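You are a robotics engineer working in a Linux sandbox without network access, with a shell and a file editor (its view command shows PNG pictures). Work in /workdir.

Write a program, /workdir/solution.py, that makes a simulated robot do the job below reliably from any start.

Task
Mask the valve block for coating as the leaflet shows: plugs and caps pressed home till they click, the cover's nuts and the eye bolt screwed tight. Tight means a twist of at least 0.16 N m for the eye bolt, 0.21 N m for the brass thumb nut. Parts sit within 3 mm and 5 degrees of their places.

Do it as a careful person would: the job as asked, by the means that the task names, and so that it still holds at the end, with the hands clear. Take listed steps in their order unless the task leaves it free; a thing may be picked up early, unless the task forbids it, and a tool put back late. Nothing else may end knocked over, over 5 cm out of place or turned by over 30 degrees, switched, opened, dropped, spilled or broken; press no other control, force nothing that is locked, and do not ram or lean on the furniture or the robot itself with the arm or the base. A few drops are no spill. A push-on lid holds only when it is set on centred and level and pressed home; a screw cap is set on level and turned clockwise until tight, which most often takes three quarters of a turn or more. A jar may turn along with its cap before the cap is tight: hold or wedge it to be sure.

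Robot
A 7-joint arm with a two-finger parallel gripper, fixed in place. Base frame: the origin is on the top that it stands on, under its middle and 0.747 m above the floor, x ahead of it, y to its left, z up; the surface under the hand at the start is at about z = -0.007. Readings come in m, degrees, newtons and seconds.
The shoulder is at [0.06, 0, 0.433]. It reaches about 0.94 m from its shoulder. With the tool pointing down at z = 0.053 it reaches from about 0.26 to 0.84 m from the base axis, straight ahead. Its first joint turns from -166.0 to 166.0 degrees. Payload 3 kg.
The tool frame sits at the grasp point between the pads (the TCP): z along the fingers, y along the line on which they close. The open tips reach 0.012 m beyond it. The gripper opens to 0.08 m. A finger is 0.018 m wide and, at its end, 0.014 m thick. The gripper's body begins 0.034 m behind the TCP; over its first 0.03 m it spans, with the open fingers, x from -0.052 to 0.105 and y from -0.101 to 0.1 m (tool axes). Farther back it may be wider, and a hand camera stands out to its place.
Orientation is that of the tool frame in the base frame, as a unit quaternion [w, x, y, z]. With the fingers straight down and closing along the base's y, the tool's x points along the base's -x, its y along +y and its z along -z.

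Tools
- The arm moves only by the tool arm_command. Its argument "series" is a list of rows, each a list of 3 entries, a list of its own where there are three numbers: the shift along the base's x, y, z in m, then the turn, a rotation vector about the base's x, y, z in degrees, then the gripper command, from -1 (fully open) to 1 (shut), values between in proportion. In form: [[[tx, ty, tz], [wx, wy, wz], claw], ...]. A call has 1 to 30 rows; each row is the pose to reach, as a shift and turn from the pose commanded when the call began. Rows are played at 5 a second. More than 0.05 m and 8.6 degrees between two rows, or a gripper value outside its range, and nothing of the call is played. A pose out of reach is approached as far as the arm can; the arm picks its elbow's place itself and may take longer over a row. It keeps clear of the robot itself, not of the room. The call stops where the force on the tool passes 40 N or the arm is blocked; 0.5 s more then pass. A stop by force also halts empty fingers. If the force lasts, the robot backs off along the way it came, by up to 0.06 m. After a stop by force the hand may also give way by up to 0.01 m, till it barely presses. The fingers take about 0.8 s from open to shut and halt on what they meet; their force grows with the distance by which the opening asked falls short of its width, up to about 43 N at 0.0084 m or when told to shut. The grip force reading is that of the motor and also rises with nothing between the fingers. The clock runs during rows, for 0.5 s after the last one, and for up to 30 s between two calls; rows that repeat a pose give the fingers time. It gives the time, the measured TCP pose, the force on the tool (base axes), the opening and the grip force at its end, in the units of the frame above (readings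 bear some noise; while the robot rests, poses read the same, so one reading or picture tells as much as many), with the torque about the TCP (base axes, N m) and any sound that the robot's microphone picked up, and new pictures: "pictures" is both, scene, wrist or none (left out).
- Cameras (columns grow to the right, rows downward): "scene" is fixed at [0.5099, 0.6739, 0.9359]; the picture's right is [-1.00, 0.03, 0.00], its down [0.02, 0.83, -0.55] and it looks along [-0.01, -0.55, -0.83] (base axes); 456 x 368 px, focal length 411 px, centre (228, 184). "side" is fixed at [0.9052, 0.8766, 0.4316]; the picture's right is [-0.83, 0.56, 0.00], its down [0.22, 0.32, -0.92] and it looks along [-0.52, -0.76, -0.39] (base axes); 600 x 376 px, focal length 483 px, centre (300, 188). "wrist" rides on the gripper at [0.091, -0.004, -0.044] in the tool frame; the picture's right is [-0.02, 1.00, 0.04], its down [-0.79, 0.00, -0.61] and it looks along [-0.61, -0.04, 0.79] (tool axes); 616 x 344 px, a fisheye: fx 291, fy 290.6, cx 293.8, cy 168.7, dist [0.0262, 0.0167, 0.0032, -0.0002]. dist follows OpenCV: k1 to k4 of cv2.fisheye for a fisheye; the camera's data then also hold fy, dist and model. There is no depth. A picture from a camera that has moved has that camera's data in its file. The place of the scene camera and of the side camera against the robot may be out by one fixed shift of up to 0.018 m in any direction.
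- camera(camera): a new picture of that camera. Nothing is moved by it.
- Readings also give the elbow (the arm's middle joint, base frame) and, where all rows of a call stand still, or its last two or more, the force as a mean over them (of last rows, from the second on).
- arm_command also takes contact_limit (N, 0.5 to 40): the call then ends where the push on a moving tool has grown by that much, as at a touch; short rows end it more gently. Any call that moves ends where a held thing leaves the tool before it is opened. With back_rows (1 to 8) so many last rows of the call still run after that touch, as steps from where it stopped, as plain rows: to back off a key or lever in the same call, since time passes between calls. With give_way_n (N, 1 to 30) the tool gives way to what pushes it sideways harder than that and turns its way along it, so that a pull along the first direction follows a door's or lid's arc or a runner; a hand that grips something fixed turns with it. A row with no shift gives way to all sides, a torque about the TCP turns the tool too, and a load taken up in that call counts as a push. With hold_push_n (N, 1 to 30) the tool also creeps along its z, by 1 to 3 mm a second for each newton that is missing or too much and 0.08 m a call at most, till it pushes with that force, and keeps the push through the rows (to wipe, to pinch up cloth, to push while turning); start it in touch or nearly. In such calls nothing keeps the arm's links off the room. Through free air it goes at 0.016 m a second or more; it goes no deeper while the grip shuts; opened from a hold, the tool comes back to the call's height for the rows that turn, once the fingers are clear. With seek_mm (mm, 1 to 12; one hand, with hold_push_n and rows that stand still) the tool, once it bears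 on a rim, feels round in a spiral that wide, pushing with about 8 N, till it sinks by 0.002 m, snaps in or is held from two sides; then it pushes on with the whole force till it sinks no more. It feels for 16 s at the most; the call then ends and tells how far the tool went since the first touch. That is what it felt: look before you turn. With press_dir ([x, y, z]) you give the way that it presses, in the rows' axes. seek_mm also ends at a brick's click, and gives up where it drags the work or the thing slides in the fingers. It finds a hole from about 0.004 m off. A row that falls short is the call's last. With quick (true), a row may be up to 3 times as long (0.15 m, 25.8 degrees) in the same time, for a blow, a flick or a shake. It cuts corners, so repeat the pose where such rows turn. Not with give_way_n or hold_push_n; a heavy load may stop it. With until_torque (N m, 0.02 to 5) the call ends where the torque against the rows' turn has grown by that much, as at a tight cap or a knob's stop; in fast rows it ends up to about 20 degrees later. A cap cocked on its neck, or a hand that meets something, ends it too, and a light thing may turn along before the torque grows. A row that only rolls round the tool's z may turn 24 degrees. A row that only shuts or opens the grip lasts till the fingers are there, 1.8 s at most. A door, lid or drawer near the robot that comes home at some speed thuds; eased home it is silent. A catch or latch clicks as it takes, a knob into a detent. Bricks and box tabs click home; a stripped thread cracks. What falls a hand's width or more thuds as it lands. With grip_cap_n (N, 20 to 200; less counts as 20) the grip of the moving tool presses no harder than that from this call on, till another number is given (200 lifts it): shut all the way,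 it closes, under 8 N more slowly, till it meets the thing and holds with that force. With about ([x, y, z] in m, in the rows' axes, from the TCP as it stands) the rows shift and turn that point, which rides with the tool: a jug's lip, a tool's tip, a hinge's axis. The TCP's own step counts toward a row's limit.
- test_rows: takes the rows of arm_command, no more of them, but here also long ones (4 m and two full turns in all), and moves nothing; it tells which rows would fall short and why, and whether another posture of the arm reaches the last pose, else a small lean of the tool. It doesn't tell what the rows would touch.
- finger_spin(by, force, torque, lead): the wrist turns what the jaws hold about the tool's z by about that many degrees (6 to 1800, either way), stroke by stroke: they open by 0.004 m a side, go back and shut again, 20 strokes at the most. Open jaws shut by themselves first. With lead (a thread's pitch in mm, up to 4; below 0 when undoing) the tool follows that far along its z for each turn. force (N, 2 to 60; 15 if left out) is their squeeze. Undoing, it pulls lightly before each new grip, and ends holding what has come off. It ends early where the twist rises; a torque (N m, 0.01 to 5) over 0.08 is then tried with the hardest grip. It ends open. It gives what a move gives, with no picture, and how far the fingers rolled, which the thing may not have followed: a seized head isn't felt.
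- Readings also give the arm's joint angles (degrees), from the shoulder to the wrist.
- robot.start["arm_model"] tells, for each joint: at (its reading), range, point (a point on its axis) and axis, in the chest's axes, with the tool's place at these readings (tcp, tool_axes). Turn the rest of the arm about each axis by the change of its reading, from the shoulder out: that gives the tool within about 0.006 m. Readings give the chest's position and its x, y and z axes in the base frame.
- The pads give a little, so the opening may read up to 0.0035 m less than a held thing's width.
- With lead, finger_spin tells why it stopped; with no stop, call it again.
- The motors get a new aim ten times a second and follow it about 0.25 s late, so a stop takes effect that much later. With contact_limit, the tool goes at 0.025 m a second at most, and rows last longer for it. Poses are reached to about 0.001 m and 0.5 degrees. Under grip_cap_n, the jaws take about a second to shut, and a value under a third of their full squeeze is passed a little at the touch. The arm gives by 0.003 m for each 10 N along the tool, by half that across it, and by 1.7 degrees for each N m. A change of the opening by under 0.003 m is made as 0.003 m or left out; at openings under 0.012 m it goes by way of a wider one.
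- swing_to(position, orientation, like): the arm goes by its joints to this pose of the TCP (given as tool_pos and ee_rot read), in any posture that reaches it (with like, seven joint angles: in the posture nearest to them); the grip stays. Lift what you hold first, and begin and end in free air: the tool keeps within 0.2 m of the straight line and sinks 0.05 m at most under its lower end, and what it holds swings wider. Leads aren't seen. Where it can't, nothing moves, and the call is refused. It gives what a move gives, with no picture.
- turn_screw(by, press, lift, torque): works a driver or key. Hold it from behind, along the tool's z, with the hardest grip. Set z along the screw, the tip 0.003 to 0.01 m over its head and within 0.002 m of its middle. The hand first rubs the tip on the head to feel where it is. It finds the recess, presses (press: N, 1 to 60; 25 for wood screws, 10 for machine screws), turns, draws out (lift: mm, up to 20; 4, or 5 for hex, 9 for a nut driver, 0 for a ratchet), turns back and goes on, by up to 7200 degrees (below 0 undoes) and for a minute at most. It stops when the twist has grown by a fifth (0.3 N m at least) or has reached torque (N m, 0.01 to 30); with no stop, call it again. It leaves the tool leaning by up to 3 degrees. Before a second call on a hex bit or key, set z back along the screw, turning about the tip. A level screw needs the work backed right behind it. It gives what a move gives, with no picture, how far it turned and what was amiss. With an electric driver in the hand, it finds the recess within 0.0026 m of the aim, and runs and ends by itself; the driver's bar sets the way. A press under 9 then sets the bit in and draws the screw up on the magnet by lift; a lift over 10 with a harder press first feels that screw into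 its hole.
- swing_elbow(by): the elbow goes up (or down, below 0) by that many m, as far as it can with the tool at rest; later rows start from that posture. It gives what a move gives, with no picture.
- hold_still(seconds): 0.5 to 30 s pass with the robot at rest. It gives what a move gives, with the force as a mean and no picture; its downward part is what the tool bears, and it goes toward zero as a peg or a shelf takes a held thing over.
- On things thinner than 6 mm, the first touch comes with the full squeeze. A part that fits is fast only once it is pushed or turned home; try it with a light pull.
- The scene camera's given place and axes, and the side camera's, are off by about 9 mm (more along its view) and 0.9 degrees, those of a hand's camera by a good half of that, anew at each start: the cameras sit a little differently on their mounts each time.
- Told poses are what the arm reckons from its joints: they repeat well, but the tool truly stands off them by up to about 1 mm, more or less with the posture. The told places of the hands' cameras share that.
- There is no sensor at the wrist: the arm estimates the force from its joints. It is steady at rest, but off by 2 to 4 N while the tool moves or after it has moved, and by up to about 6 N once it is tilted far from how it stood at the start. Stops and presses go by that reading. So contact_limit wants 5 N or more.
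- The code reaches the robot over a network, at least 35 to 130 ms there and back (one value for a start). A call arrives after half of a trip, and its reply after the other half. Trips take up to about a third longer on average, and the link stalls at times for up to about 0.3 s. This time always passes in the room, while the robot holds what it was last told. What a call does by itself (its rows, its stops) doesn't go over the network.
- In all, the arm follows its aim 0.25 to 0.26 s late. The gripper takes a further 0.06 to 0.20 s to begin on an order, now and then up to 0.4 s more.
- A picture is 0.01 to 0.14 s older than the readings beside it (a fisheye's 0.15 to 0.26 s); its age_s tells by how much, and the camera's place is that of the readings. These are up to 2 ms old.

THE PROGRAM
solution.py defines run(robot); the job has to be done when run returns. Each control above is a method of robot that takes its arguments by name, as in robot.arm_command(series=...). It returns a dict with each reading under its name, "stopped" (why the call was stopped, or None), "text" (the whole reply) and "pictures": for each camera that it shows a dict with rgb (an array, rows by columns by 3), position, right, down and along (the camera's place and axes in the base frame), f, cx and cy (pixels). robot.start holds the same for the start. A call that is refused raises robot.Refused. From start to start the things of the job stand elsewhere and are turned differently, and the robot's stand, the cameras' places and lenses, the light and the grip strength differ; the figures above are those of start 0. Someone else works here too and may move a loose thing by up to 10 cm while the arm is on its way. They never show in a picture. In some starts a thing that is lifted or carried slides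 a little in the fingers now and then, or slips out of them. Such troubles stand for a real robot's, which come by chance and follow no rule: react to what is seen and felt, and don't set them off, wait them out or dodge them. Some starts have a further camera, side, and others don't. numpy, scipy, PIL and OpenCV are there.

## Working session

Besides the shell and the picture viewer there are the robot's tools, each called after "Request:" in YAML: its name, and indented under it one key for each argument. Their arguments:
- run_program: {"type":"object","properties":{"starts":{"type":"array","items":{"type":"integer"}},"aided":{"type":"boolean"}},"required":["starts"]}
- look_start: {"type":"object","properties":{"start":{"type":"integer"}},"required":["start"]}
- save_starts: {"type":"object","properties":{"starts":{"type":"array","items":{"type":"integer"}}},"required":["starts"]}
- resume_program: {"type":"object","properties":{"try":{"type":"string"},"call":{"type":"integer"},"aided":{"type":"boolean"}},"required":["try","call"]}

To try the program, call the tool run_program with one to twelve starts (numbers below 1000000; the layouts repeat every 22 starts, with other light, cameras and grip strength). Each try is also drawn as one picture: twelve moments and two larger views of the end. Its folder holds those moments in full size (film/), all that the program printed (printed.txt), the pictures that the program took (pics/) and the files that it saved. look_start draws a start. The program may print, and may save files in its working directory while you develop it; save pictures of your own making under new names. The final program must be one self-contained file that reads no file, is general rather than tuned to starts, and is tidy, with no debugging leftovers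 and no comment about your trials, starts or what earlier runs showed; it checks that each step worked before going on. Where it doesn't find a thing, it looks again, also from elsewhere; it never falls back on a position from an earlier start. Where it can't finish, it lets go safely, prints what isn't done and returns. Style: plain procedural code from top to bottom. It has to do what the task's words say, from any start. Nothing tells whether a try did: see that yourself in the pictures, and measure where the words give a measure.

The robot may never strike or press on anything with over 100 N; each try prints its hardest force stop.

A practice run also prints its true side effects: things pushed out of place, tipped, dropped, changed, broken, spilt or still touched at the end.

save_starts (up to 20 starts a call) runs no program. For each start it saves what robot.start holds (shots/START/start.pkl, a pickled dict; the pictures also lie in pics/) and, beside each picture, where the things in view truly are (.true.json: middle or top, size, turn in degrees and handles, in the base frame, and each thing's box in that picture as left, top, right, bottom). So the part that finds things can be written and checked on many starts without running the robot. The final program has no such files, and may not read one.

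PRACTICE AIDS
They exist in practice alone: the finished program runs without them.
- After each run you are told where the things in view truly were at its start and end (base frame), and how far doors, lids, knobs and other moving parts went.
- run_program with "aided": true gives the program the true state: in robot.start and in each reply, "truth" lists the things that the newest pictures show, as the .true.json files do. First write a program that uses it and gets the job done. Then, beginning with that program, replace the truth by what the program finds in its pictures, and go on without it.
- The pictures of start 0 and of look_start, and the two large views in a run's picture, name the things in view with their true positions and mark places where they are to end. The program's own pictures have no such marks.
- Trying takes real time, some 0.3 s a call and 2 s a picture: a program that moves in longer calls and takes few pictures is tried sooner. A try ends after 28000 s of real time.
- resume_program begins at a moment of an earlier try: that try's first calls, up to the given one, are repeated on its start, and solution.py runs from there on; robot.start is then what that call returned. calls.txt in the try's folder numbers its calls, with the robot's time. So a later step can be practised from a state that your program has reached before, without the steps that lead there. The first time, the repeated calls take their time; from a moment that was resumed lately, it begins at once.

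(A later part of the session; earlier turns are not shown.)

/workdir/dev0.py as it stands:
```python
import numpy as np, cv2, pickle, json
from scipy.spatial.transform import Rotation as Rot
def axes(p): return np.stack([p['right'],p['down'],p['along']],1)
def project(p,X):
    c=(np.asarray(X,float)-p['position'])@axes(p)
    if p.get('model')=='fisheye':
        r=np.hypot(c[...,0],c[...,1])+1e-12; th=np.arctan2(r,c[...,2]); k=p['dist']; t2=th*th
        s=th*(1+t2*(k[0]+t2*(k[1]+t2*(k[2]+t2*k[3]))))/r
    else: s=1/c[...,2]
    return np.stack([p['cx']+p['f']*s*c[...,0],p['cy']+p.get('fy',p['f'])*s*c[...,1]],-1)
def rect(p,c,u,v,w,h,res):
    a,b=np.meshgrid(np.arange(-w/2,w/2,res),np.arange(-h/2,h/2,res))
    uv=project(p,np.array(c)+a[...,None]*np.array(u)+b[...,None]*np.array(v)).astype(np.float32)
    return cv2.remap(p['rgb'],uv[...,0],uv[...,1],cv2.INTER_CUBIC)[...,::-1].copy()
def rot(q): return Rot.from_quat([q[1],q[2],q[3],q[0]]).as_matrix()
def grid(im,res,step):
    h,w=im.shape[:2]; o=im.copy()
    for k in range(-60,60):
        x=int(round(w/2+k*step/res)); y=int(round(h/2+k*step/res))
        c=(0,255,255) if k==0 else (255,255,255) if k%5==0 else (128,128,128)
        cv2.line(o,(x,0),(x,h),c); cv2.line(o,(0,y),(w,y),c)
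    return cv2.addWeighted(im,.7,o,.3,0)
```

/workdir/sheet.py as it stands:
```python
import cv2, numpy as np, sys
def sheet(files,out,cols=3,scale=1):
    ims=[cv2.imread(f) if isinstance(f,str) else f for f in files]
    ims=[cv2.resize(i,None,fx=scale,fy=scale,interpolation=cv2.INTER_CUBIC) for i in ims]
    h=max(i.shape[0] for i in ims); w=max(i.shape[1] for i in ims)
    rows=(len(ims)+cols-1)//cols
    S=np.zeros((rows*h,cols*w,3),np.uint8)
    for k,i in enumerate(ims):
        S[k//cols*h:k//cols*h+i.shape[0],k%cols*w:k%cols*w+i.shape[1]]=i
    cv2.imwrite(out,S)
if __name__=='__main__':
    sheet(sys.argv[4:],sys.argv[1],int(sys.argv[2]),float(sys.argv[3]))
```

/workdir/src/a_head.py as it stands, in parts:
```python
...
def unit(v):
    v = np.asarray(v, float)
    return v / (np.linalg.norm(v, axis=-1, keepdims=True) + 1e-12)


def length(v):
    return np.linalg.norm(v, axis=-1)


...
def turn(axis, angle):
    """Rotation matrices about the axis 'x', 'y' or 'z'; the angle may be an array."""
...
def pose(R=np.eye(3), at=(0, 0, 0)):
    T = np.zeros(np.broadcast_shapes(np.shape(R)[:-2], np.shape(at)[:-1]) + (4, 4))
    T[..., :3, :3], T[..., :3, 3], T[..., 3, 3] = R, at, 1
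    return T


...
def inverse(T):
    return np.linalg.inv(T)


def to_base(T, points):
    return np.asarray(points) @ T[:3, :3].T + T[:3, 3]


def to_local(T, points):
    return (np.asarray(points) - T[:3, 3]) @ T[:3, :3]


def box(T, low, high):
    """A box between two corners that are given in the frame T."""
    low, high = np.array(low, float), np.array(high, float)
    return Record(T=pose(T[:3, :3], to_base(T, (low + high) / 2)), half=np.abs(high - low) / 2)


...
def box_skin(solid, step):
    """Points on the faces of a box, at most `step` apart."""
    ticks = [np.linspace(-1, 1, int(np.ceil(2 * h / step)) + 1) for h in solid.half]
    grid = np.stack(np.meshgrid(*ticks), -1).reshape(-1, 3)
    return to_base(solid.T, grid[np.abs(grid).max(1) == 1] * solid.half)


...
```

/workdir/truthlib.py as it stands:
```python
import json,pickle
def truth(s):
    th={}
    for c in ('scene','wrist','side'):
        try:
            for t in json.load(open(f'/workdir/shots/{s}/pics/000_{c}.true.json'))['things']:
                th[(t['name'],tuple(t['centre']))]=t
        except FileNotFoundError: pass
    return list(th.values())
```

Request:
run_program:
  starts: [12,13,14,15,16,17,18,19,20,21]

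```text
start 12: the program ran to its end; ended at 24 s after 21 calls; force stops 0; side effects: none; picture: runs/007_start12/film.png
truly, at the start (base frame, m): flange cover middle [0.847, 0.283, 0.004], turned -26.0 degrees; red masking plug middle [0.512, 0.27, 0.01], turned 68.0 degrees; red masking plug middle [0.268, 0.106, 0.01], turned 165.0 degrees; blue masking plug middle [0.596, 0.351, 0.006], turned 16.0 degrees; blue masking plug middle [0.417, 0.352, 0.006], turned -179.0 degrees; blue masking plug middle [0.51, 0.372, 0.006], turned 171.0 degrees; green masking plug middle [0.206, 0.142, 0.005], turned 59.0 degrees; green masking plug middle [0.215, 0.328, 0.005], turned -175.0 degrees; yellow stud cap middle [0.606, 0.249, 0.005], turned 139.0 degrees; yellow stud cap middle [0.132, 0.314, 0.005], turned -166.0 degrees; yellow stud cap middle [0.857, 0.062, 0.005], turned -3.0 degrees; yellow stud cap middle [0.31, 0.348, 0.005], turned 41.0 degrees; brass thumb nut middle [0.393, 0.443, 0.006], turned -141.0 degrees; brass thumb nut middle [0.218, 0.508, 0.006], turned -119.0 degrees; eye bolt middle [0.341, 0.145, 0.005], turned -128.0 degrees; plug holder middle [0.237, 0.241, 0.008], turned -164.0 degrees
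truly, at the end (base frame, m): flange cover middle [0.847, 0.283, 0.004], turned -26.0 degrees; red masking plug middle [0.512, 0.27, 0.01], turned 68.0 degrees; red masking plug middle [0.268, 0.106, 0.01], turned 165.0 degrees; blue masking plug middle [0.596, 0.351, 0.006], turned 16.0 degrees; blue masking plug middle [0.417, 0.352, 0.006], turned -179.0 degrees; blue masking plug middle [0.51, 0.372, 0.006], turned 171.0 degrees; green masking plug middle [0.206, 0.142, 0.005], turned 59.0 degrees; green masking plug middle [0.215, 0.328, 0.005], turned -175.0 degrees; yellow stud cap middle [0.606, 0.249, 0.005], turned 139.0 degrees; yellow stud cap middle [0.132, 0.314, 0.005], turned -166.0 degrees; yellow stud cap middle [0.857, 0.062, 0.005], turned -3.0 degrees; yellow stud cap middle [0.31, 0.348, 0.005], turned 41.0 degrees; brass thumb nut middle [0.393, 0.443, 0.006], turned -141.0 degrees; brass thumb nut middle [0.218, 0.508, 0.006], turned -119.0 degrees; eye bolt middle [0.341, 0.145, 0.005], turned -128.0 degrees

start 13: the program ran to its end; ended at 25 s after 21 calls; force stops 0; side effects: none; picture: runs/007_start13/film.png
truly, at the start (base frame, m): flange cover middle [0.62, 0.447, 0.004], turned -50.0 degrees; red masking plug middle [0.068, 0.486, 0.01], turned 170.0 degrees; red masking plug middle [0.224, 0.498, 0.01], turned -166.0 degrees; blue masking plug middle [-0.01, 0.429, 0.006], turned 87.0 degrees; blue masking plug middle [-0.01, 0.255, 0.006], turned -111.0 degrees; blue masking plug middle [0.343, 0.466, 0.006], turned -164.0 degrees; green masking plug middle [0.12, 0.415, 0.005], turned -58.0 degrees; green masking plug middle [0.084, 0.385, 0.005], turned 171.0 degrees; yellow stud cap middle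 [0.749, 0.351, 0.005], turned 114.0 degrees; yellow stud cap middle [0.679, 0.267, 0.005], turned 35.0 degrees; yellow stud cap middle [0.273, 0.384, 0.005], turned -94.0 degrees; yellow stud cap middle [0.46, 0.405, 0.005], turned -149.0 degrees; brass thumb nut middle [0.041, 0.384, 0.006], turned -144.0 degrees; brass thumb nut middle [0.288, 0.434, 0.006], turned -60.0 degrees; eye bolt middle [0.189, 0.189, 0.005], turned 119.0 degrees; valve block middle [0.419, 0.257, 0.031], turned 180.0 degrees
truly, at the end (base frame, m): flange cover middle [0.62, 0.447, 0.004], turned -50.0 degrees; red masking plug middle [0.068, 0.486, 0.01], turned 170.0 degrees; red masking plug middle [0.224, 0.498, 0.01], turned -166.0 degrees; blue masking plug middle [-0.01, 0.429, 0.006], turned 87.0 degrees; blue masking plug middle [-0.01, 0.255, 0.006], turned -111.0 degrees; blue masking plug middle [0.343, 0.466, 0.006], turned -164.0 degrees; green masking plug middle [0.12, 0.415, 0.005], turned -58.0 degrees; green masking plug middle [0.084, 0.385, 0.005], turned 171.0 degrees; yellow stud cap middle [0.749, 0.351, 0.005], turned 114.0 degrees; yellow stud cap middle [0.679, 0.267, 0.005], turned 35.0 degrees; yellow stud cap middle [0.273, 0.384, 0.005], turned -94.0 degrees; yellow stud cap middle [0.46, 0.405, 0.005], turned -149.0 degrees; brass thumb nut middle [0.041, 0.384, 0.006], turned -144.0 degrees; brass thumb nut middle [0.288, 0.434, 0.006], turned -60.0 degrees; eye bolt middle [0.189, 0.189, 0.005], turned 119.0 degrees

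start 14: the program ran to its end; ended at 23 s after 21 calls; force stops 0; side effects: none; picture: runs/007_start14/film.png
truly, at the start (base frame, m): flange cover middle [0.343, -0.11, 0.006], turned 65.0 degrees; red masking plug middle [0.814, -0.065, 0.012], turned 58.0 degrees; red masking plug middle [0.766, -0.044, 0.012], turned 96.0 degrees; blue masking plug middle [0.354, 0.142, 0.008], turned -20.0 degrees; blue masking plug middle [0.805, 0.216, 0.008], turned 112.0 degrees; blue masking plug middle [0.889, 0.109, 0.008], turned 119.0 degrees; green masking plug middle [0.62, 0.086, 0.007], turned -42.0 degrees; green masking plug middle [0.481, 0.112, 0.007], turned -50.0 degrees; yellow stud cap middle [0.3, 0.175, 0.007], turned 171.0 degrees; yellow stud cap middle [0.429, 0.127, 0.007], turned 165.0 degrees; yellow stud cap middle [0.523, 0.012, 0.007], turned 127.0 degrees; yellow stud cap middle [0.884, 0.047, 0.007], turned -5.0 degrees; brass thumb nut middle [0.572, 0.013, 0.008], turned 161.0 degrees; brass thumb nut middle [0.387, 0.383, 0.008], turned -91.0 degrees; eye bolt middle [0.721, 0.257, 0.007], turned -99.0 degrees; leaflet middle [0.496, 0.488, 0.131], turned -15.0 degrees
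truly, at the end (base frame, m): flange cover middle [0.343, -0.11, 0.006], turned 65.0 degrees; red masking plug middle [0.814, -0.065, 0.012], turned 58.0 degrees; red masking plug middle [0.766, -0.044, 0.012], turned 96.0 degrees; blue masking plug middle [0.354, 0.142, 0.008], turned -20.0 degrees; blue masking plug middle [0.805, 0.216, 0.008], turned 112.0 degrees; blue masking plug middle [0.889, 0.109, 0.008], turned 119.0 degrees; green masking plug middle [0.62, 0.086, 0.007], turned -42.0 degrees; green masking plug middle [0.481, 0.112, 0.007], turned -50.0 degrees; yellow stud cap middle [0.3, 0.175, 0.007], turned 171.0 degrees; yellow stud cap middle [0.429, 0.127, 0.007], turned 165.0 degrees; yellow stud cap middle [0.523, 0.012, 0.007], turned 127.0 degrees; yellow stud cap middle [0.884, 0.047, 0.007], turned -5.0 degrees; brass thumb nut middle [0.572, 0.013, 0.008], turned 161.0 degrees; brass thumb nut middle [0.387, 0.383, 0.008], turned -91.0 degrees; eye bolt middle [0.721, 0.257, 0.007], turned -99.0 degrees; leaflet middle [0.496, 0.488, 0.131], turned -15.0 degrees

start 15: the program ran to its end; ended at 28 s after 21 calls; force stops 0; side effects: none; picture: runs/007_start15/film.png
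truly, at the start (base frame, m): flange cover middle [0.282, -0.144, -0.003], turned 56.0 degrees; red masking plug middle [0.587, -0.293, 0.004], turned 20.0 degrees; red masking plug middle [0.771, -0.294, 0.004], turned 158.0 degrees; blue masking plug middle [0.517, -0.206, 0.0], turned 156.0 degrees; blue masking plug middle [0.663, -0.079, 0.0], turned -4.0 degrees; blue masking plug middle [0.522, -0.335, 0.0], turned -120.0 degrees; green masking plug middle [0.38, -0.229, -0.001], turned -80.0 degrees; green masking plug middle [0.589, -0.376, -0.001], turned -69.0 degrees; yellow stud cap middle [0.717, -0.37, -0.001], turned -163.0 degrees; yellow stud cap middle [0.741, -0.057, -0.001], turned -19.0 degrees; yellow stud cap middle [0.418, -0.173, -0.001], turned 170.0 degrees; yellow stud cap middle [0.83, -0.09, -0.001], turned 15.0 degrees; brass thumb nut middle [0.3, 0.105, 0.0], turned -138.0 degrees; brass thumb nut middle [0.249, 0.142, 0.0], turned 93.0 degrees; eye bolt middle [0.657, -0.383, -0.001], turned 108.0 degrees; valve block middle [0.463, -0.08, 0.026], turned -14.0 degrees
truly, at the end (base frame, m): flange cover middle [0.282, -0.144, -0.003], turned 56.0 degrees; red masking plug middle [0.587, -0.293, 0.004], turned 20.0 degrees; red masking plug middle [0.771, -0.294, 0.004], turned 158.0 degrees; blue masking plug middle [0.517, -0.206, 0.0], turned 156.0 degrees; blue masking plug middle [0.663, -0.079, 0.0], turned -4.0 degrees; blue masking plug middle [0.522, -0.335, 0.0], turned -120.0 degrees; green masking plug middle [0.38, -0.229, -0.001], turned -80.0 degrees; green masking plug middle [0.589, -0.376, -0.001], turned -69.0 degrees; yellow stud cap middle [0.717, -0.37, -0.001], turned -163.0 degrees; yellow stud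 cap middle [0.741, -0.057, -0.001], turned -19.0 degrees; yellow stud cap middle [0.418, -0.173, -0.001], turned 170.0 degrees; yellow stud cap middle [0.83, -0.09, -0.001], turned 15.0 degrees; brass thumb nut middle [0.3, 0.105, 0.0], turned -138.0 degrees; brass thumb nut middle [0.249, 0.142, 0.0], turned 93.0 degrees; eye bolt middle [0.657, -0.383, -0.001], turned 108.0 degrees; leaflet middle [0.505, 0.212, 0.134], turned -34.0 degrees

start 16: the program ran to its end; ended at 24 s after 21 calls; force stops 0; side effects: none; picture: runs/007_start16/film.png
truly, at the start (base frame, m): flange cover middle [0.465, 0.032, 0.004], turned 141.0 degrees; red masking plug middle [0.359, 0.184, 0.01], turned -84.0 degrees; red masking plug middle [0.455, 0.588, 0.01], turned 7.0 degrees; blue masking plug middle [0.557, 0.561, 0.006], turned -125.0 degrees; blue masking plug middle [0.397, 0.206, 0.006], turned -8.0 degrees; blue masking plug middle [0.338, 0.244, 0.006], turned 80.0 degrees; green masking plug middle [0.222, 0.423, 0.005], turned -143.0 degrees; green masking plug middle [0.378, 0.543, 0.005], turned 150.0 degrees; yellow stud cap middle [0.226, 0.049, 0.005], turned -90.0 degrees; yellow stud cap middle [0.576, 0.247, 0.005], turned 15.0 degrees; yellow stud cap middle [0.447, 0.237, 0.005], turned -162.0 degrees; yellow stud cap middle [0.568, 0.357, 0.005], turned 165.0 degrees; brass thumb nut middle [0.333, 0.007, 0.006], turned -94.0 degrees; brass thumb nut middle [0.519, 0.184, 0.006], turned 110.0 degrees; eye bolt middle [0.469, 0.339, 0.005], turned 12.0 degrees
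truly, at the end (base frame, m): flange cover middle [0.465, 0.032, 0.004], turned 141.0 degrees; red masking plug middle [0.359, 0.184, 0.01], turned -84.0 degrees; red masking plug middle [0.455, 0.588, 0.01], turned 7.0 degrees; blue masking plug middle [0.557, 0.561, 0.006], turned -125.0 degrees; blue masking plug middle [0.397, 0.206, 0.006], turned -8.0 degrees; blue masking plug middle [0.338, 0.244, 0.006], turned 80.0 degrees; green masking plug middle [0.222, 0.423, 0.005], turned -143.0 degrees; green masking plug middle [0.378, 0.543, 0.005], turned 150.0 degrees; yellow stud cap middle [0.226, 0.049, 0.005], turned -90.0 degrees; yellow stud cap middle [0.576, 0.247, 0.005], turned 15.0 degrees; yellow stud cap middle [0.447, 0.237, 0.005], turned -162.0 degrees; yellow stud cap middle [0.568, 0.357, 0.005], turned 165.0 degrees; brass thumb nut middle [0.333, 0.007, 0.006], turned -94.0 degrees; brass thumb nut middle [0.519, 0.184, 0.006], turned 110.0 degrees; eye bolt middle [0.469, 0.339, 0.005], turned 12.0 degrees; leaflet middle [0.003, 0.441, 0.127], turned 45.0 degrees

start 17: the program ran to its end; ended at 27 s after 21 calls; force stops 0; side effects: none; picture: runs/007_start17/film.png
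truly, at the start (base frame, m): flange cover middle [0.225, 0.298, 0.007], turned 125.0 degrees; red masking plug middle [0.794, 0.148, 0.013], turned 92.0 degrees; red masking plug middle [0.497, 0.093, 0.013], turned -135.0 degrees; blue masking plug middle [0.751, 0.092, 0.009], turned -68.0 degrees; blue masking plug middle [0.601, 0.032, 0.009], turned -79.0 degrees; blue masking plug middle [0.436, 0.131, 0.009], turned 74.0 degrees; green masking plug middle [0.592, 0.346, 0.008], turned 38.0 degrees; green masking plug middle [0.823, 0.337, 0.008], turned 49.0 degrees; yellow stud cap middle [0.367, 0.015, 0.008], turned 164.0 degrees; yellow stud cap middle [0.349, 0.098, 0.008], turned 89.0 degrees; yellow stud cap middle [0.636, 0.136, 0.008], turned -152.0 degrees; yellow stud cap middle [0.582, 0.144, 0.008], turned 51.0 degrees; brass thumb nut middle [0.267, 0.227, 0.009], turned 100.0 degrees; brass thumb nut middle [0.587, 0.097, 0.009], turned 141.0 degrees; eye bolt middle [0.84, 0.065, 0.008], turned -149.0 degrees
truly, at the end (base frame, m): flange cover middle [0.225, 0.298, 0.007], turned 125.0 degrees; red masking plug middle [0.794, 0.148, 0.013], turned 92.0 degrees; red masking plug middle [0.497, 0.093, 0.013], turned -135.0 degrees; blue masking plug middle [0.751, 0.092, 0.009], turned -68.0 degrees; blue masking plug middle [0.601, 0.032, 0.009], turned -79.0 degrees; blue masking plug middle [0.436, 0.131, 0.009], turned 74.0 degrees; green masking plug middle [0.592, 0.346, 0.008], turned 38.0 degrees; green masking plug middle [0.823, 0.337, 0.008], turned 49.0 degrees; yellow stud cap middle [0.367, 0.015, 0.008], turned 164.0 degrees; yellow stud cap middle [0.349, 0.098, 0.008], turned 89.0 degrees; yellow stud cap middle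 [0.636, 0.136, 0.008], turned -152.0 degrees; yellow stud cap middle [0.582, 0.144, 0.008], turned 51.0 degrees; brass thumb nut middle [0.267, 0.227, 0.009], turned 100.0 degrees; brass thumb nut middle [0.587, 0.097, 0.009], turned 141.0 degrees; eye bolt middle [0.84, 0.065, 0.008], turned -149.0 degrees; leaflet middle [0.35, 0.501, 0.132], turned 6.0 degrees

start 18: the program ran to its end; ended at 24 s after 21 calls; force stops 0; side effects: none; picture: runs/007_start18/film.png
truly, at the start (base frame, m): flange cover middle [0.053, 0.48, 0.0], turned 88.0 degrees; red masking plug middle [0.614, 0.356, 0.006], turned -160.0 degrees; red masking plug middle [0.645, 0.146, 0.006], turned -133.0 degrees; blue masking plug middle [0.791, 0.093, 0.003], turned -90.0 degrees; blue masking plug middle [0.586, 0.099, 0.003], turned -71.0 degrees; blue masking plug middle [0.798, 0.144, 0.003], turned 62.0 degrees; green masking plug middle [0.846, 0.256, 0.001], turned 56.0 degrees; green masking plug middle [0.661, 0.062, 0.001], turned -143.0 degrees; yellow stud cap middle [0.146, 0.423, 0.002], turned 35.0 degrees; yellow stud cap middle [0.698, 0.139, 0.002], turned 146.0 degrees; yellow stud cap middle [0.313, 0.013, 0.002], turned -55.0 degrees; yellow stud cap middle [0.459, 0.08, 0.002], turned 47.0 degrees; brass thumb nut middle [0.687, 0.321, 0.002], turned -126.0 degrees; brass thumb nut middle [0.35, 0.076, 0.002], turned -44.0 degrees; eye bolt middle [0.519, 0.149, 0.001], turned 43.0 degrees; plug holder middle [0.69, 0.235, 0.004], turned -7.0 degrees
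truly, at the end (base frame, m): flange cover middle [0.053, 0.48, 0.0], turned 88.0 degrees; red masking plug middle [0.614, 0.356, 0.006], turned -160.0 degrees; red masking plug middle [0.645, 0.146, 0.006], turned -133.0 degrees; blue masking plug middle [0.791, 0.093, 0.003], turned -90.0 degrees; blue masking plug middle [0.586, 0.099, 0.003], turned -71.0 degrees; blue masking plug middle [0.798, 0.144, 0.003], turned 62.0 degrees; green masking plug middle [0.846, 0.256, 0.001], turned 56.0 degrees; green masking plug middle [0.661, 0.062, 0.001], turned -143.0 degrees; yellow stud cap middle [0.146, 0.423, 0.002], turned 35.0 degrees; yellow stud cap middle [0.698, 0.139, 0.002], turned 146.0 degrees; yellow stud cap middle [0.313, 0.013, 0.002], turned -55.0 degrees; yellow stud cap middle [0.459, 0.08, 0.002], turned 47.0 degrees; brass thumb nut middle [0.687, 0.321, 0.002], turned -126.0 degrees; brass thumb nut middle [0.35, 0.076, 0.002], turned -44.0 degrees; eye bolt middle [0.519, 0.149, 0.001], turned 43.0 degrees; leaflet middle [0.374, 0.547, 0.124], turned -6.0 degrees

start 19: the program ran to its end; ended at 24 s after 21 calls; force stops 0; side effects: none; picture: runs/007_start19/film.png
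truly, at the start (base frame, m): flange cover middle [0.102, 0.51, 0.006], turned -71.0 degrees; red masking plug middle [0.389, -0.131, 0.013], turned -92.0 degrees; red masking plug middle [0.607, -0.074, 0.013], turned 113.0 degrees; blue masking plug middle [0.633, -0.273, 0.009], turned 17.0 degrees; blue masking plug middle [0.336, -0.159, 0.009], turned -17.0 degrees; blue masking plug middle [0.562, -0.26, 0.009], turned -144.0 degrees; green masking plug middle [0.697, -0.201, 0.007], turned 39.0 degrees; green masking plug middle [0.452, -0.128, 0.007], turned 60.0 degrees; yellow stud cap middle [0.243, -0.007, 0.007], turned 74.0 degrees; yellow stud cap middle [0.283, 0.221, 0.007], turned 72.0 degrees; yellow stud cap middle [0.39, 0.306, 0.007], turned 174.0 degrees; yellow stud cap middle [0.656, -0.322, 0.007], turned -89.0 degrees; brass thumb nut middle [0.523, -0.387, 0.009], turned -15.0 degrees; brass thumb nut middle [0.434, -0.265, 0.009], turned 72.0 degrees; eye bolt middle [0.392, -0.24, 0.007], turned 121.0 degrees; valve block middle [0.417, 0.086, 0.036], turned -32.0 degrees
truly, at the end (base frame, m): flange cover middle [0.102, 0.51, 0.006], turned -71.0 degrees; red masking plug middle [0.389, -0.131, 0.013], turned -92.0 degrees; red masking plug middle [0.607, -0.074, 0.013], turned 113.0 degrees; blue masking plug middle [0.633, -0.273, 0.009], turned 17.0 degrees; blue masking plug middle [0.336, -0.159, 0.009], turned -17.0 degrees; blue masking plug middle [0.562, -0.26, 0.009], turned -144.0 degrees; green masking plug middle [0.697, -0.201, 0.007], turned 39.0 degrees; green masking plug middle [0.452, -0.128, 0.007], turned 60.0 degrees; yellow stud cap middle [0.243, -0.007, 0.007], turned 74.0 degrees; yellow stud cap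 middle [0.283, 0.221, 0.007], turned 72.0 degrees; yellow stud cap middle [0.39, 0.306, 0.007], turned 174.0 degrees; yellow stud cap middle [0.656, -0.322, 0.007], turned -89.0 degrees; brass thumb nut middle [0.523, -0.387, 0.009], turned -15.0 degrees; brass thumb nut middle [0.434, -0.265, 0.009], turned 72.0 degrees; eye bolt middle [0.392, -0.24, 0.007], turned 121.0 degrees

start 20: the program ran to its end; ended at 25 s after 21 calls; force stops 0; side effects: none; picture: runs/007_start20/film.png
truly, at the start (base frame, m): flange cover middle [0.486, 0.608, 0.001], turned -77.0 degrees; red masking plug middle [0.226, 0.235, 0.007], turned 74.0 degrees; red masking plug middle [0.286, 0.244, 0.007], turned 37.0 degrees; blue masking plug middle [0.56, 0.467, 0.004], turned 32.0 degrees; blue masking plug middle [0.313, 0.485, 0.004], turned 52.0 degrees; blue masking plug middle [0.015, 0.438, 0.004], turned -128.0 degrees; green masking plug middle [0.373, 0.521, 0.002], turned -159.0 degrees; green masking plug middle [0.463, 0.497, 0.002], turned -14.0 degrees; yellow stud cap middle [0.237, 0.539, 0.002], turned -53.0 degrees; yellow stud cap middle [0.703, 0.508, 0.002], turned 175.0 degrees; yellow stud cap middle [0.545, 0.562, 0.002], turned -122.0 degrees; yellow stud cap middle [0.194, 0.167, 0.002], turned 82.0 degrees; brass thumb nut middle [0.057, 0.404, 0.003], turned -14.0 degrees; brass thumb nut middle [0.05, 0.271, 0.003], turned -178.0 degrees; eye bolt middle [0.293, 0.414, 0.002], turned -168.0 degrees; leaflet middle [0.622, 0.107, 0.118], turned -166.0 degrees
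truly, at the end (base frame, m): flange cover middle [0.486, 0.608, 0.001], turned -77.0 degrees; red masking plug middle [0.226, 0.235, 0.007], turned 74.0 degrees; red masking plug middle [0.286, 0.244, 0.007], turned 37.0 degrees; blue masking plug middle [0.56, 0.467, 0.004], turned 32.0 degrees; blue masking plug middle [0.313, 0.485, 0.004], turned 52.0 degrees; blue masking plug middle [0.015, 0.438, 0.004], turned -128.0 degrees; green masking plug middle [0.373, 0.521, 0.002], turned -159.0 degrees; green masking plug middle [0.463, 0.497, 0.002], turned -14.0 degrees; yellow stud cap middle [0.237, 0.539, 0.002], turned -53.0 degrees; yellow stud cap middle [0.703, 0.508, 0.002], turned 175.0 degrees; yellow stud cap middle [0.545, 0.562, 0.002], turned -122.0 degrees; yellow stud cap middle [0.194, 0.167, 0.002], turned 82.0 degrees; brass thumb nut middle [0.057, 0.404, 0.003], turned -14.0 degrees; brass thumb nut middle [0.05, 0.271, 0.003], turned -178.0 degrees; eye bolt middle [0.293, 0.414, 0.002], turned -168.0 degrees; plug holder middle [0.179, 0.38, 0.039], turned -123.0 degrees

start 21: the program ran to its end; ended at 23 s after 21 calls; force stops 0; side effects: none; picture: runs/007_start21/film.png
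truly, at the start (base frame, m): flange cover middle [0.068, 0.454, 0.001], turned -73.0 degrees; red masking plug middle [0.844, 0.163, 0.007], turned 4.0 degrees; red masking plug middle [0.779, 0.274, 0.007], turned 124.0 degrees; blue masking plug middle [0.564, 0.066, 0.003], turned -31.0 degrees; blue masking plug middle [0.826, 0.011, 0.003], turned -25.0 degrees; blue masking plug middle [0.733, -0.036, 0.003], turned -154.0 degrees; green masking plug middle [0.584, 0.02, 0.002], turned 166.0 degrees; green masking plug middle [0.698, 0.082, 0.002], turned 130.0 degrees; yellow stud cap middle [0.251, 0.284, 0.002], turned -140.0 degrees; yellow stud cap middle [0.853, 0.234, 0.002], turned -131.0 degrees; yellow stud cap middle [0.275, 0.126, 0.002], turned -7.0 degrees; yellow stud cap middle [0.476, -0.024, 0.002], turned -17.0 degrees; brass thumb nut middle [0.448, 0.025, 0.003], turned 70.0 degrees; brass thumb nut middle [0.367, 0.084, 0.003], turned 153.0 degrees; eye bolt middle [0.889, 0.073, 0.002], turned 43.0 degrees; valve block middle [0.452, 0.202, 0.028], turned 6.0 degrees
truly, at the end (base frame, m): flange cover middle [0.068, 0.454, 0.001], turned -73.0 degrees; red masking plug middle [0.844, 0.163, 0.007], turned 4.0 degrees; red masking plug middle [0.779, 0.274, 0.007], turned 124.0 degrees; blue masking plug middle [0.564, 0.066, 0.003], turned -31.0 degrees; blue masking plug middle [0.826, 0.011, 0.003], turned -25.0 degrees; blue masking plug middle [0.733, -0.036, 0.003], turned -154.0 degrees; green masking plug middle [0.584, 0.02, 0.002], turned 166.0 degrees; green masking plug middle [0.698, 0.082, 0.002], turned 130.0 degrees; yellow stud cap middle [0.251, 0.284, 0.002], turned -140.0 degrees; yellow stud cap middle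 [0.853, 0.234, 0.002], turned -131.0 degrees; yellow stud cap middle [0.275, 0.126, 0.002], turned -7.0 degrees; yellow stud cap middle [0.476, -0.024, 0.002], turned -17.0 degrees; brass thumb nut middle [0.448, 0.025, 0.003], turned 70.0 degrees; brass thumb nut middle [0.367, 0.084, 0.003], turned 153.0 degrees; eye bolt middle [0.889, 0.073, 0.002], turned 43.0 degrees; leaflet middle [0.368, 0.435, 0.124], turned -3.0 degrees
```

```bash
cd /workdir
cat > src/b_pictures.py <<'E'
# ---------------------------------------------------------------- pictures

def make_view(picture):
    """A picture with its lens data; `told` is the camera pose as given and `T` as corrected."""
    axes = np.stack([picture['right'], picture['down'], picture['along']], 1)
    told = pose(Rotation.from_matrix(axes).as_matrix(), picture['position'])
    rgb = np.asarray(picture['rgb'], np.float32)
    return Record(rgb=rgb, log=np.log(cv2.GaussianBlur(rgb, (0, 0), 0.6) + 8), told=told, T=told,
                  focal=np.array([picture['f'], picture.get('fy', picture['f'])]),
                  centre=np.array([picture['cx'], picture['cy']]) - 0.5,
                  fisheye=picture['dist'] if picture.get('model') == 'fisheye' else None,
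                  free=np.ones(rgb.shape[:2], np.float32))


def lens_radius(view, off_axis):
    if view.fisheye is None:
        return np.tan(np.minimum(off_axis, 1.5))
    return off_axis * np.polyval(np.r_[view.fisheye[::-1], 1], np.minimum(off_axis, 1.5) ** 2)


def project(view, points):
    """The pixels (column, row) at which points of the base frame are seen."""
    c = to_local(view.T, points)
    across = length(c[..., :2]) + 1e-12
    gain = lens_radius(view, np.arctan2(across, c[..., 2])) / across
    return view.centre + view.focal * c[..., :2] * gain[..., None]


def rays(view, pixels):
    """The directions in the base frame along which pixels look."""
    flat = (np.asarray(pixels, float) - view.centre) / view.focal
    table = np.linspace(0, 1.5, 1500)
    off_axis = np.interp(length(flat), lens_radius(view, table), table)[..., None]
    return np.concatenate([unit(flat) * np.sin(off_axis), np.cos(off_axis)], -1) @ view.T[:3, :3].T


def on_level(view, pixels, z):
    """Where the rays of pixels meet the level plane at height z."""
    d = rays(view, pixels)
    return view.T[:3, 3] + d * (z - view.T[2, 3]) / np.minimum(d[..., 2:], -1e-3)


def sample(image, pixels):
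    """Interpolated values of an image at pixels; zero outside it."""
    flat = np.asarray(pixels, np.float32).reshape(-1, 2)
    padded = np.pad(flat, ((0, -len(flat) % 256 + 256), (0, 0))).reshape(-1, 256, 2)
    values = cv2.remap(image, padded, None, cv2.INTER_LINEAR)
    return values.reshape((-1,) + image.shape[2:])[:len(flat)].reshape(np.shape(pixels)[:-1] + image.shape[2:])


def outline_mask(view, clouds, grow=0):
    """The pixels that convex bodies cover, each given as a cloud of points."""
    mask = np.zeros(view.rgb.shape[:2], np.uint8)
    for cloud in clouds:
        pixels = np.clip(project(view, cloud), -2000, 2000)
        cv2.fillConvexPoly(mask, cv2.convexHull(np.round(pixels * 8).astype(np.int32)), 1, shift=3)
    return grown(mask, grow)


def grown(mask, by):
    disc = cv2.getStructuringElement(cv2.MORPH_ELLIPSE, (2 * abs(by) + 1,) * 2)
    return (cv2.dilate if by > 0 else cv2.erode)(mask.astype(np.uint8), disc) > 0


def blank_hand(view, mount, opening, margin):
    """Marks what the hand hides from its own camera, and the dark corners of the lens."""
    tool = view.T @ inverse(mount)
    clouds = [(box_skin(solid, 0.02) + [0, opening / 2, 0]) * [1, side, 1]
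              for solid in FINGER for side in (1, -1)]
    clouds += [np.vstack(clouds[i:i + 3:2]) for i in (2, 3)]
    clouds += [box_skin(box(pose(), (-0.02, y, -0.06), (0.02, y + 0.021, -0.034)), 0.05)
               for y in np.arange(-0.104, 0.1, 0.021)]
    columns, rows = np.meshgrid(np.arange(view.rgb.shape[1]), np.arange(view.rgb.shape[0]))
    outer = length((np.stack([columns, rows], -1) - view.centre) / view.focal) > 0.98
    hidden = outline_mask(view, [to_base(tool, cloud) for cloud in clouds], margin)
    view.free = (~hidden & ~outer).astype(np.float32)


def level_grid(middle, reach, step):
    """A square of points around `middle`; its columns run along x and its rows along y."""
    ticks = np.arange(-round(reach / step), round(reach / step) + 1) * step
    x, y = np.meshgrid(ticks, ticks)
    return np.stack([x, y, 0 * x], -1) + middle


def from_above(view, grid):
    """The picture laid onto a level grid (log colours), and how well each point of it is seen."""
    pixels = project(view, grid)
    sight = view.T[:3, 3] - grid
    weight = grown(sample(view.free, pixels) > 0.99, -2) * (sight[..., 2] / length(sight) ** 2) ** 2
    return sample(view.log, pixels), weight.astype(np.float32)


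def blurred(image, sigma):
    return cv2.GaussianBlur(image, (0, 0), sigma)


def tint(log):
    """Colour without brightness."""
    return log - log.mean(-1, keepdims=True)


def circle(radius, count=32):
    angles = np.linspace(0, 2 * np.pi, count, endpoint=False)
    return radius * np.stack([np.cos(angles), np.sin(angles), 0 * angles], -1)


E
cat > devlib.py <<'E'
import glob,pickle,sys,time,os,json
import numpy as np, cv2
from sheet import sheet
from truthlib import truth
np.set_printoptions(precision=4,suppress=True,linewidth=200)
_src=''.join(open(f).read() for f in sorted(glob.glob('/workdir/src/*.py')))
open('/tmp/allsrc.py','w').write(_src)
exec(compile(_src,'/tmp/allsrc.py','exec'))
def rpose(r): return pose(Rotation.from_quat(r['ee_rot'],scalar_first=True).as_matrix(),r['tool_pos'])
def lookout(s):
    st,log=pickle.load(open(glob.glob(f'/workdir/runs/00[5-7]_start{s}/log.pkl')[0],'rb'))
    vs=[]
    for r,p in log:
        v=make_view(p); blank_hand(v,inverse(rpose(r))@v.told,.08,25); vs.append(v)
    return vs
def show(log): return np.clip(np.exp(log)-8,0,255).astype(np.uint8)[...,::-1].copy()
def gray(a,lo,hi): return cv2.cvtColor(np.clip((a-lo)/(hi-lo)*255,0,255).astype(np.uint8),cv2.COLOR_GRAY2BGR)
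E
python3 - <<'E'
from devlib import *
ims=[]
for s in range(22):
    vs=lookout(s)
    g=level_grid([.45,.1,.02],.75,.004)
    A=0;W=1e-6
    for v in vs:
        a,w=from_above(v,g); w=w**2;A=A+a*w[...,None];W=W+w
    im=show(A/W[...,None])[::-1].copy(); cv2.putText(im,str(s),(5,20),0,.6,(0,255,0)); ims.append(im[:,:310+30][:,30:])
sheet(ims,'v/a.png',6)
E
```

```text
(no output)
```

View /workdir/v/a.png

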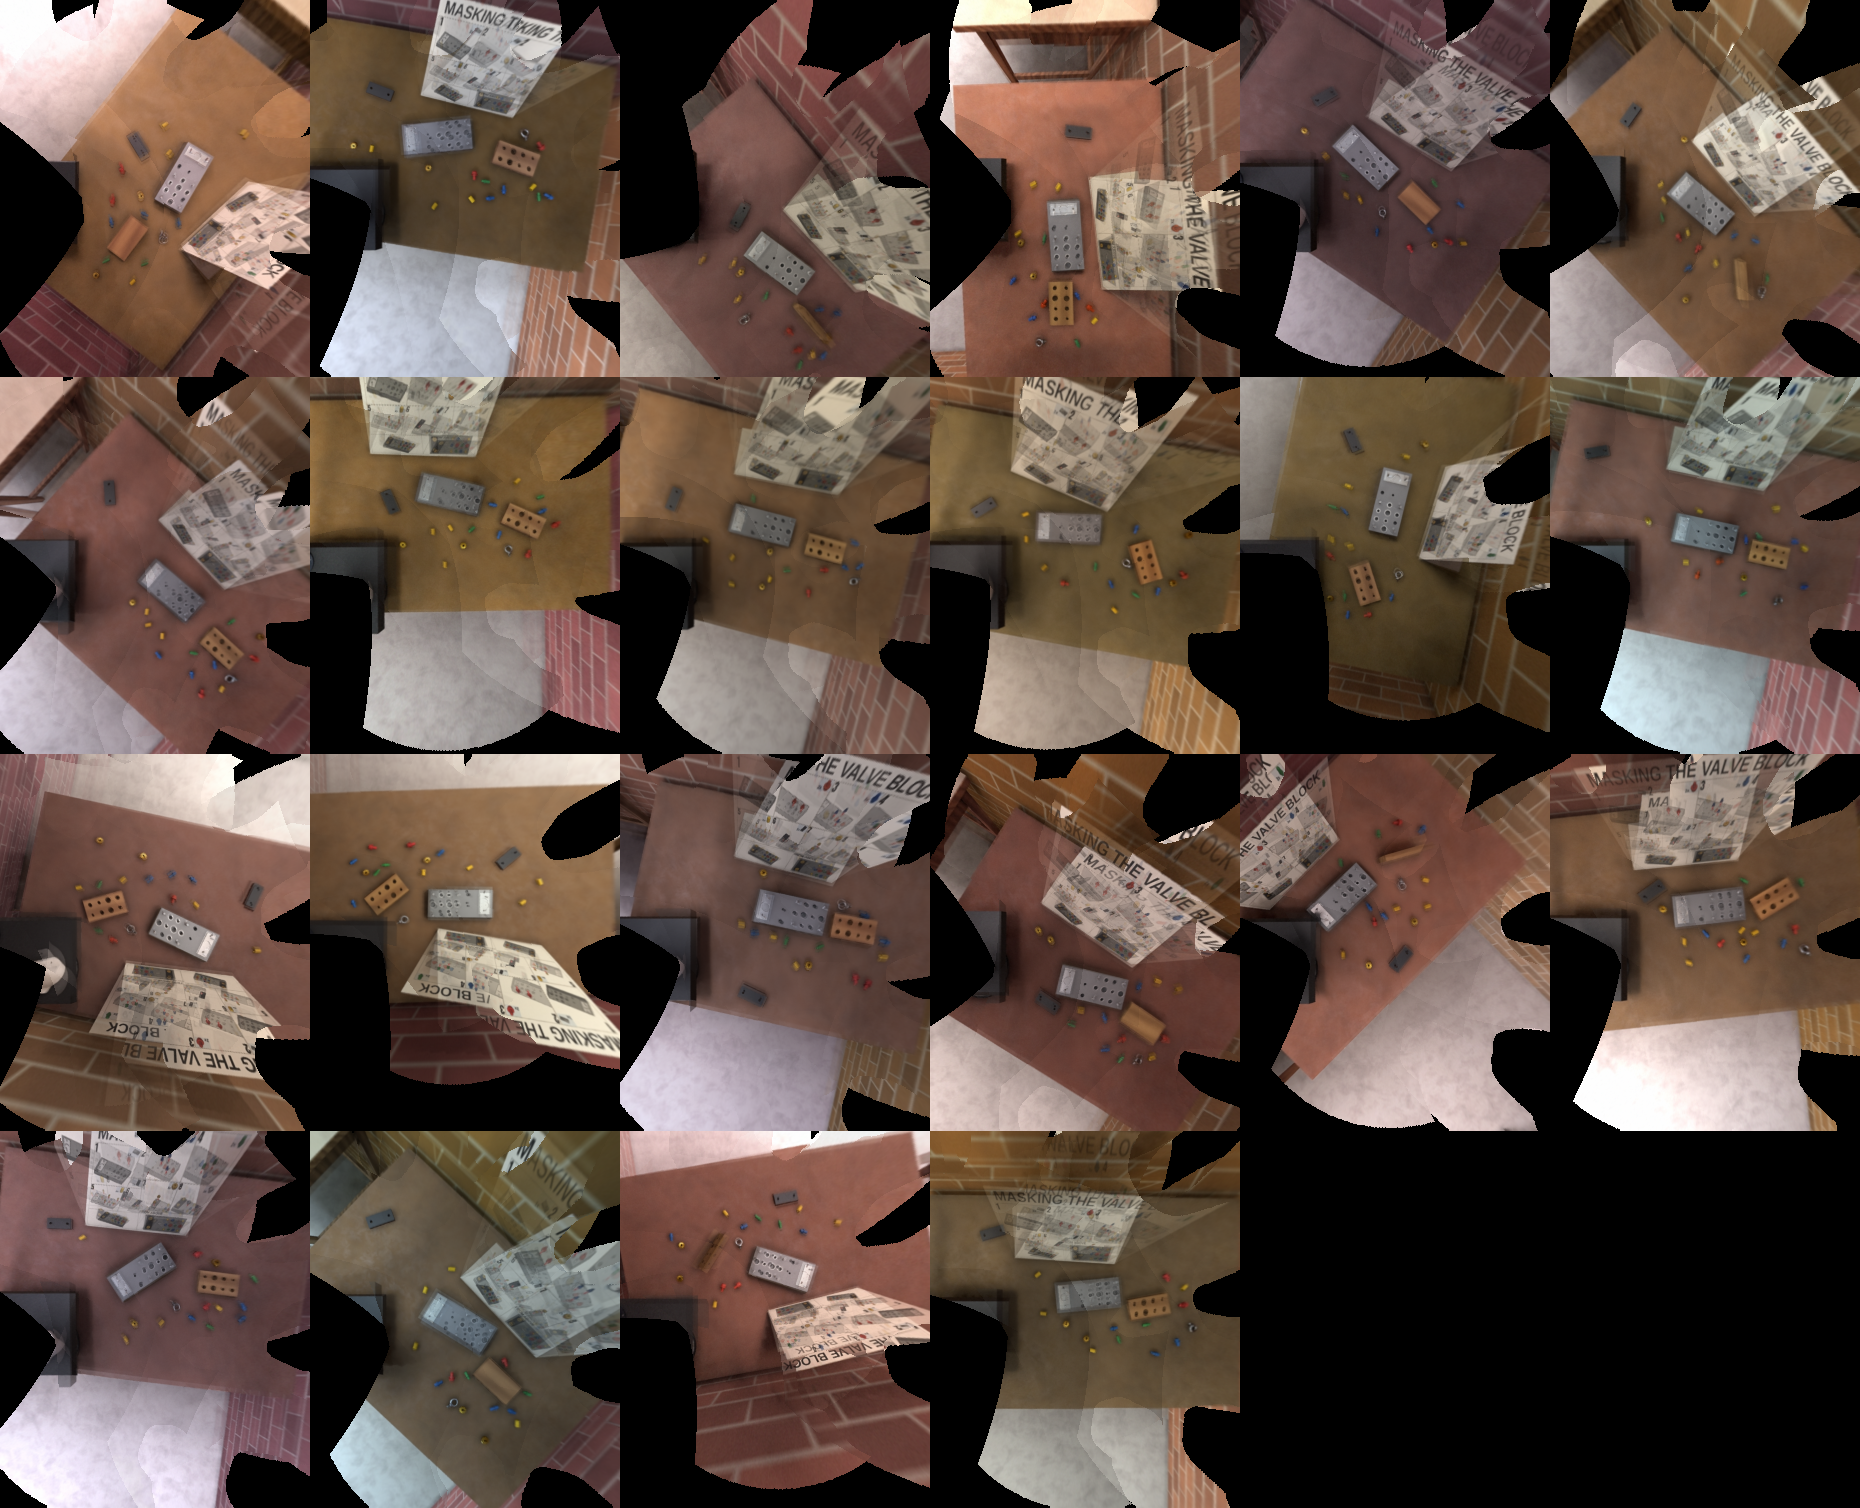

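```bash
cd /workdir; cat >> devlib.py <<'E'
def pic(f):
    p=json.load(open(f.replace('.png','.json'))); p['rgb']=cv2.imread(f)[...,::-1]
    for k in('position','right','down','along','dist'):
        if k in p:p[k]=np.array(p[k])
    return make_view(p)
E
python3 - <<'E'
from devlib import *
from dev0 import grid
ims=[]
for f in ['011','013']:
    v=pic(f'runs/003_start0/pics/{f}_wrist.png')
    B=pose(turn('z',-120),[.551,.147,.032])
    x,y=np.meshgrid(np.arange(-.14,.14,.0002),np.arange(.07,-.07,-.0002))
    ims.append(grid(show(sample(v.log,project(v,to_base(B,np.stack([x,y,0*x],-1))))),.0002,.002))
sheet(ims,'v/a.png',1)
E
```

```text
(no output)
```

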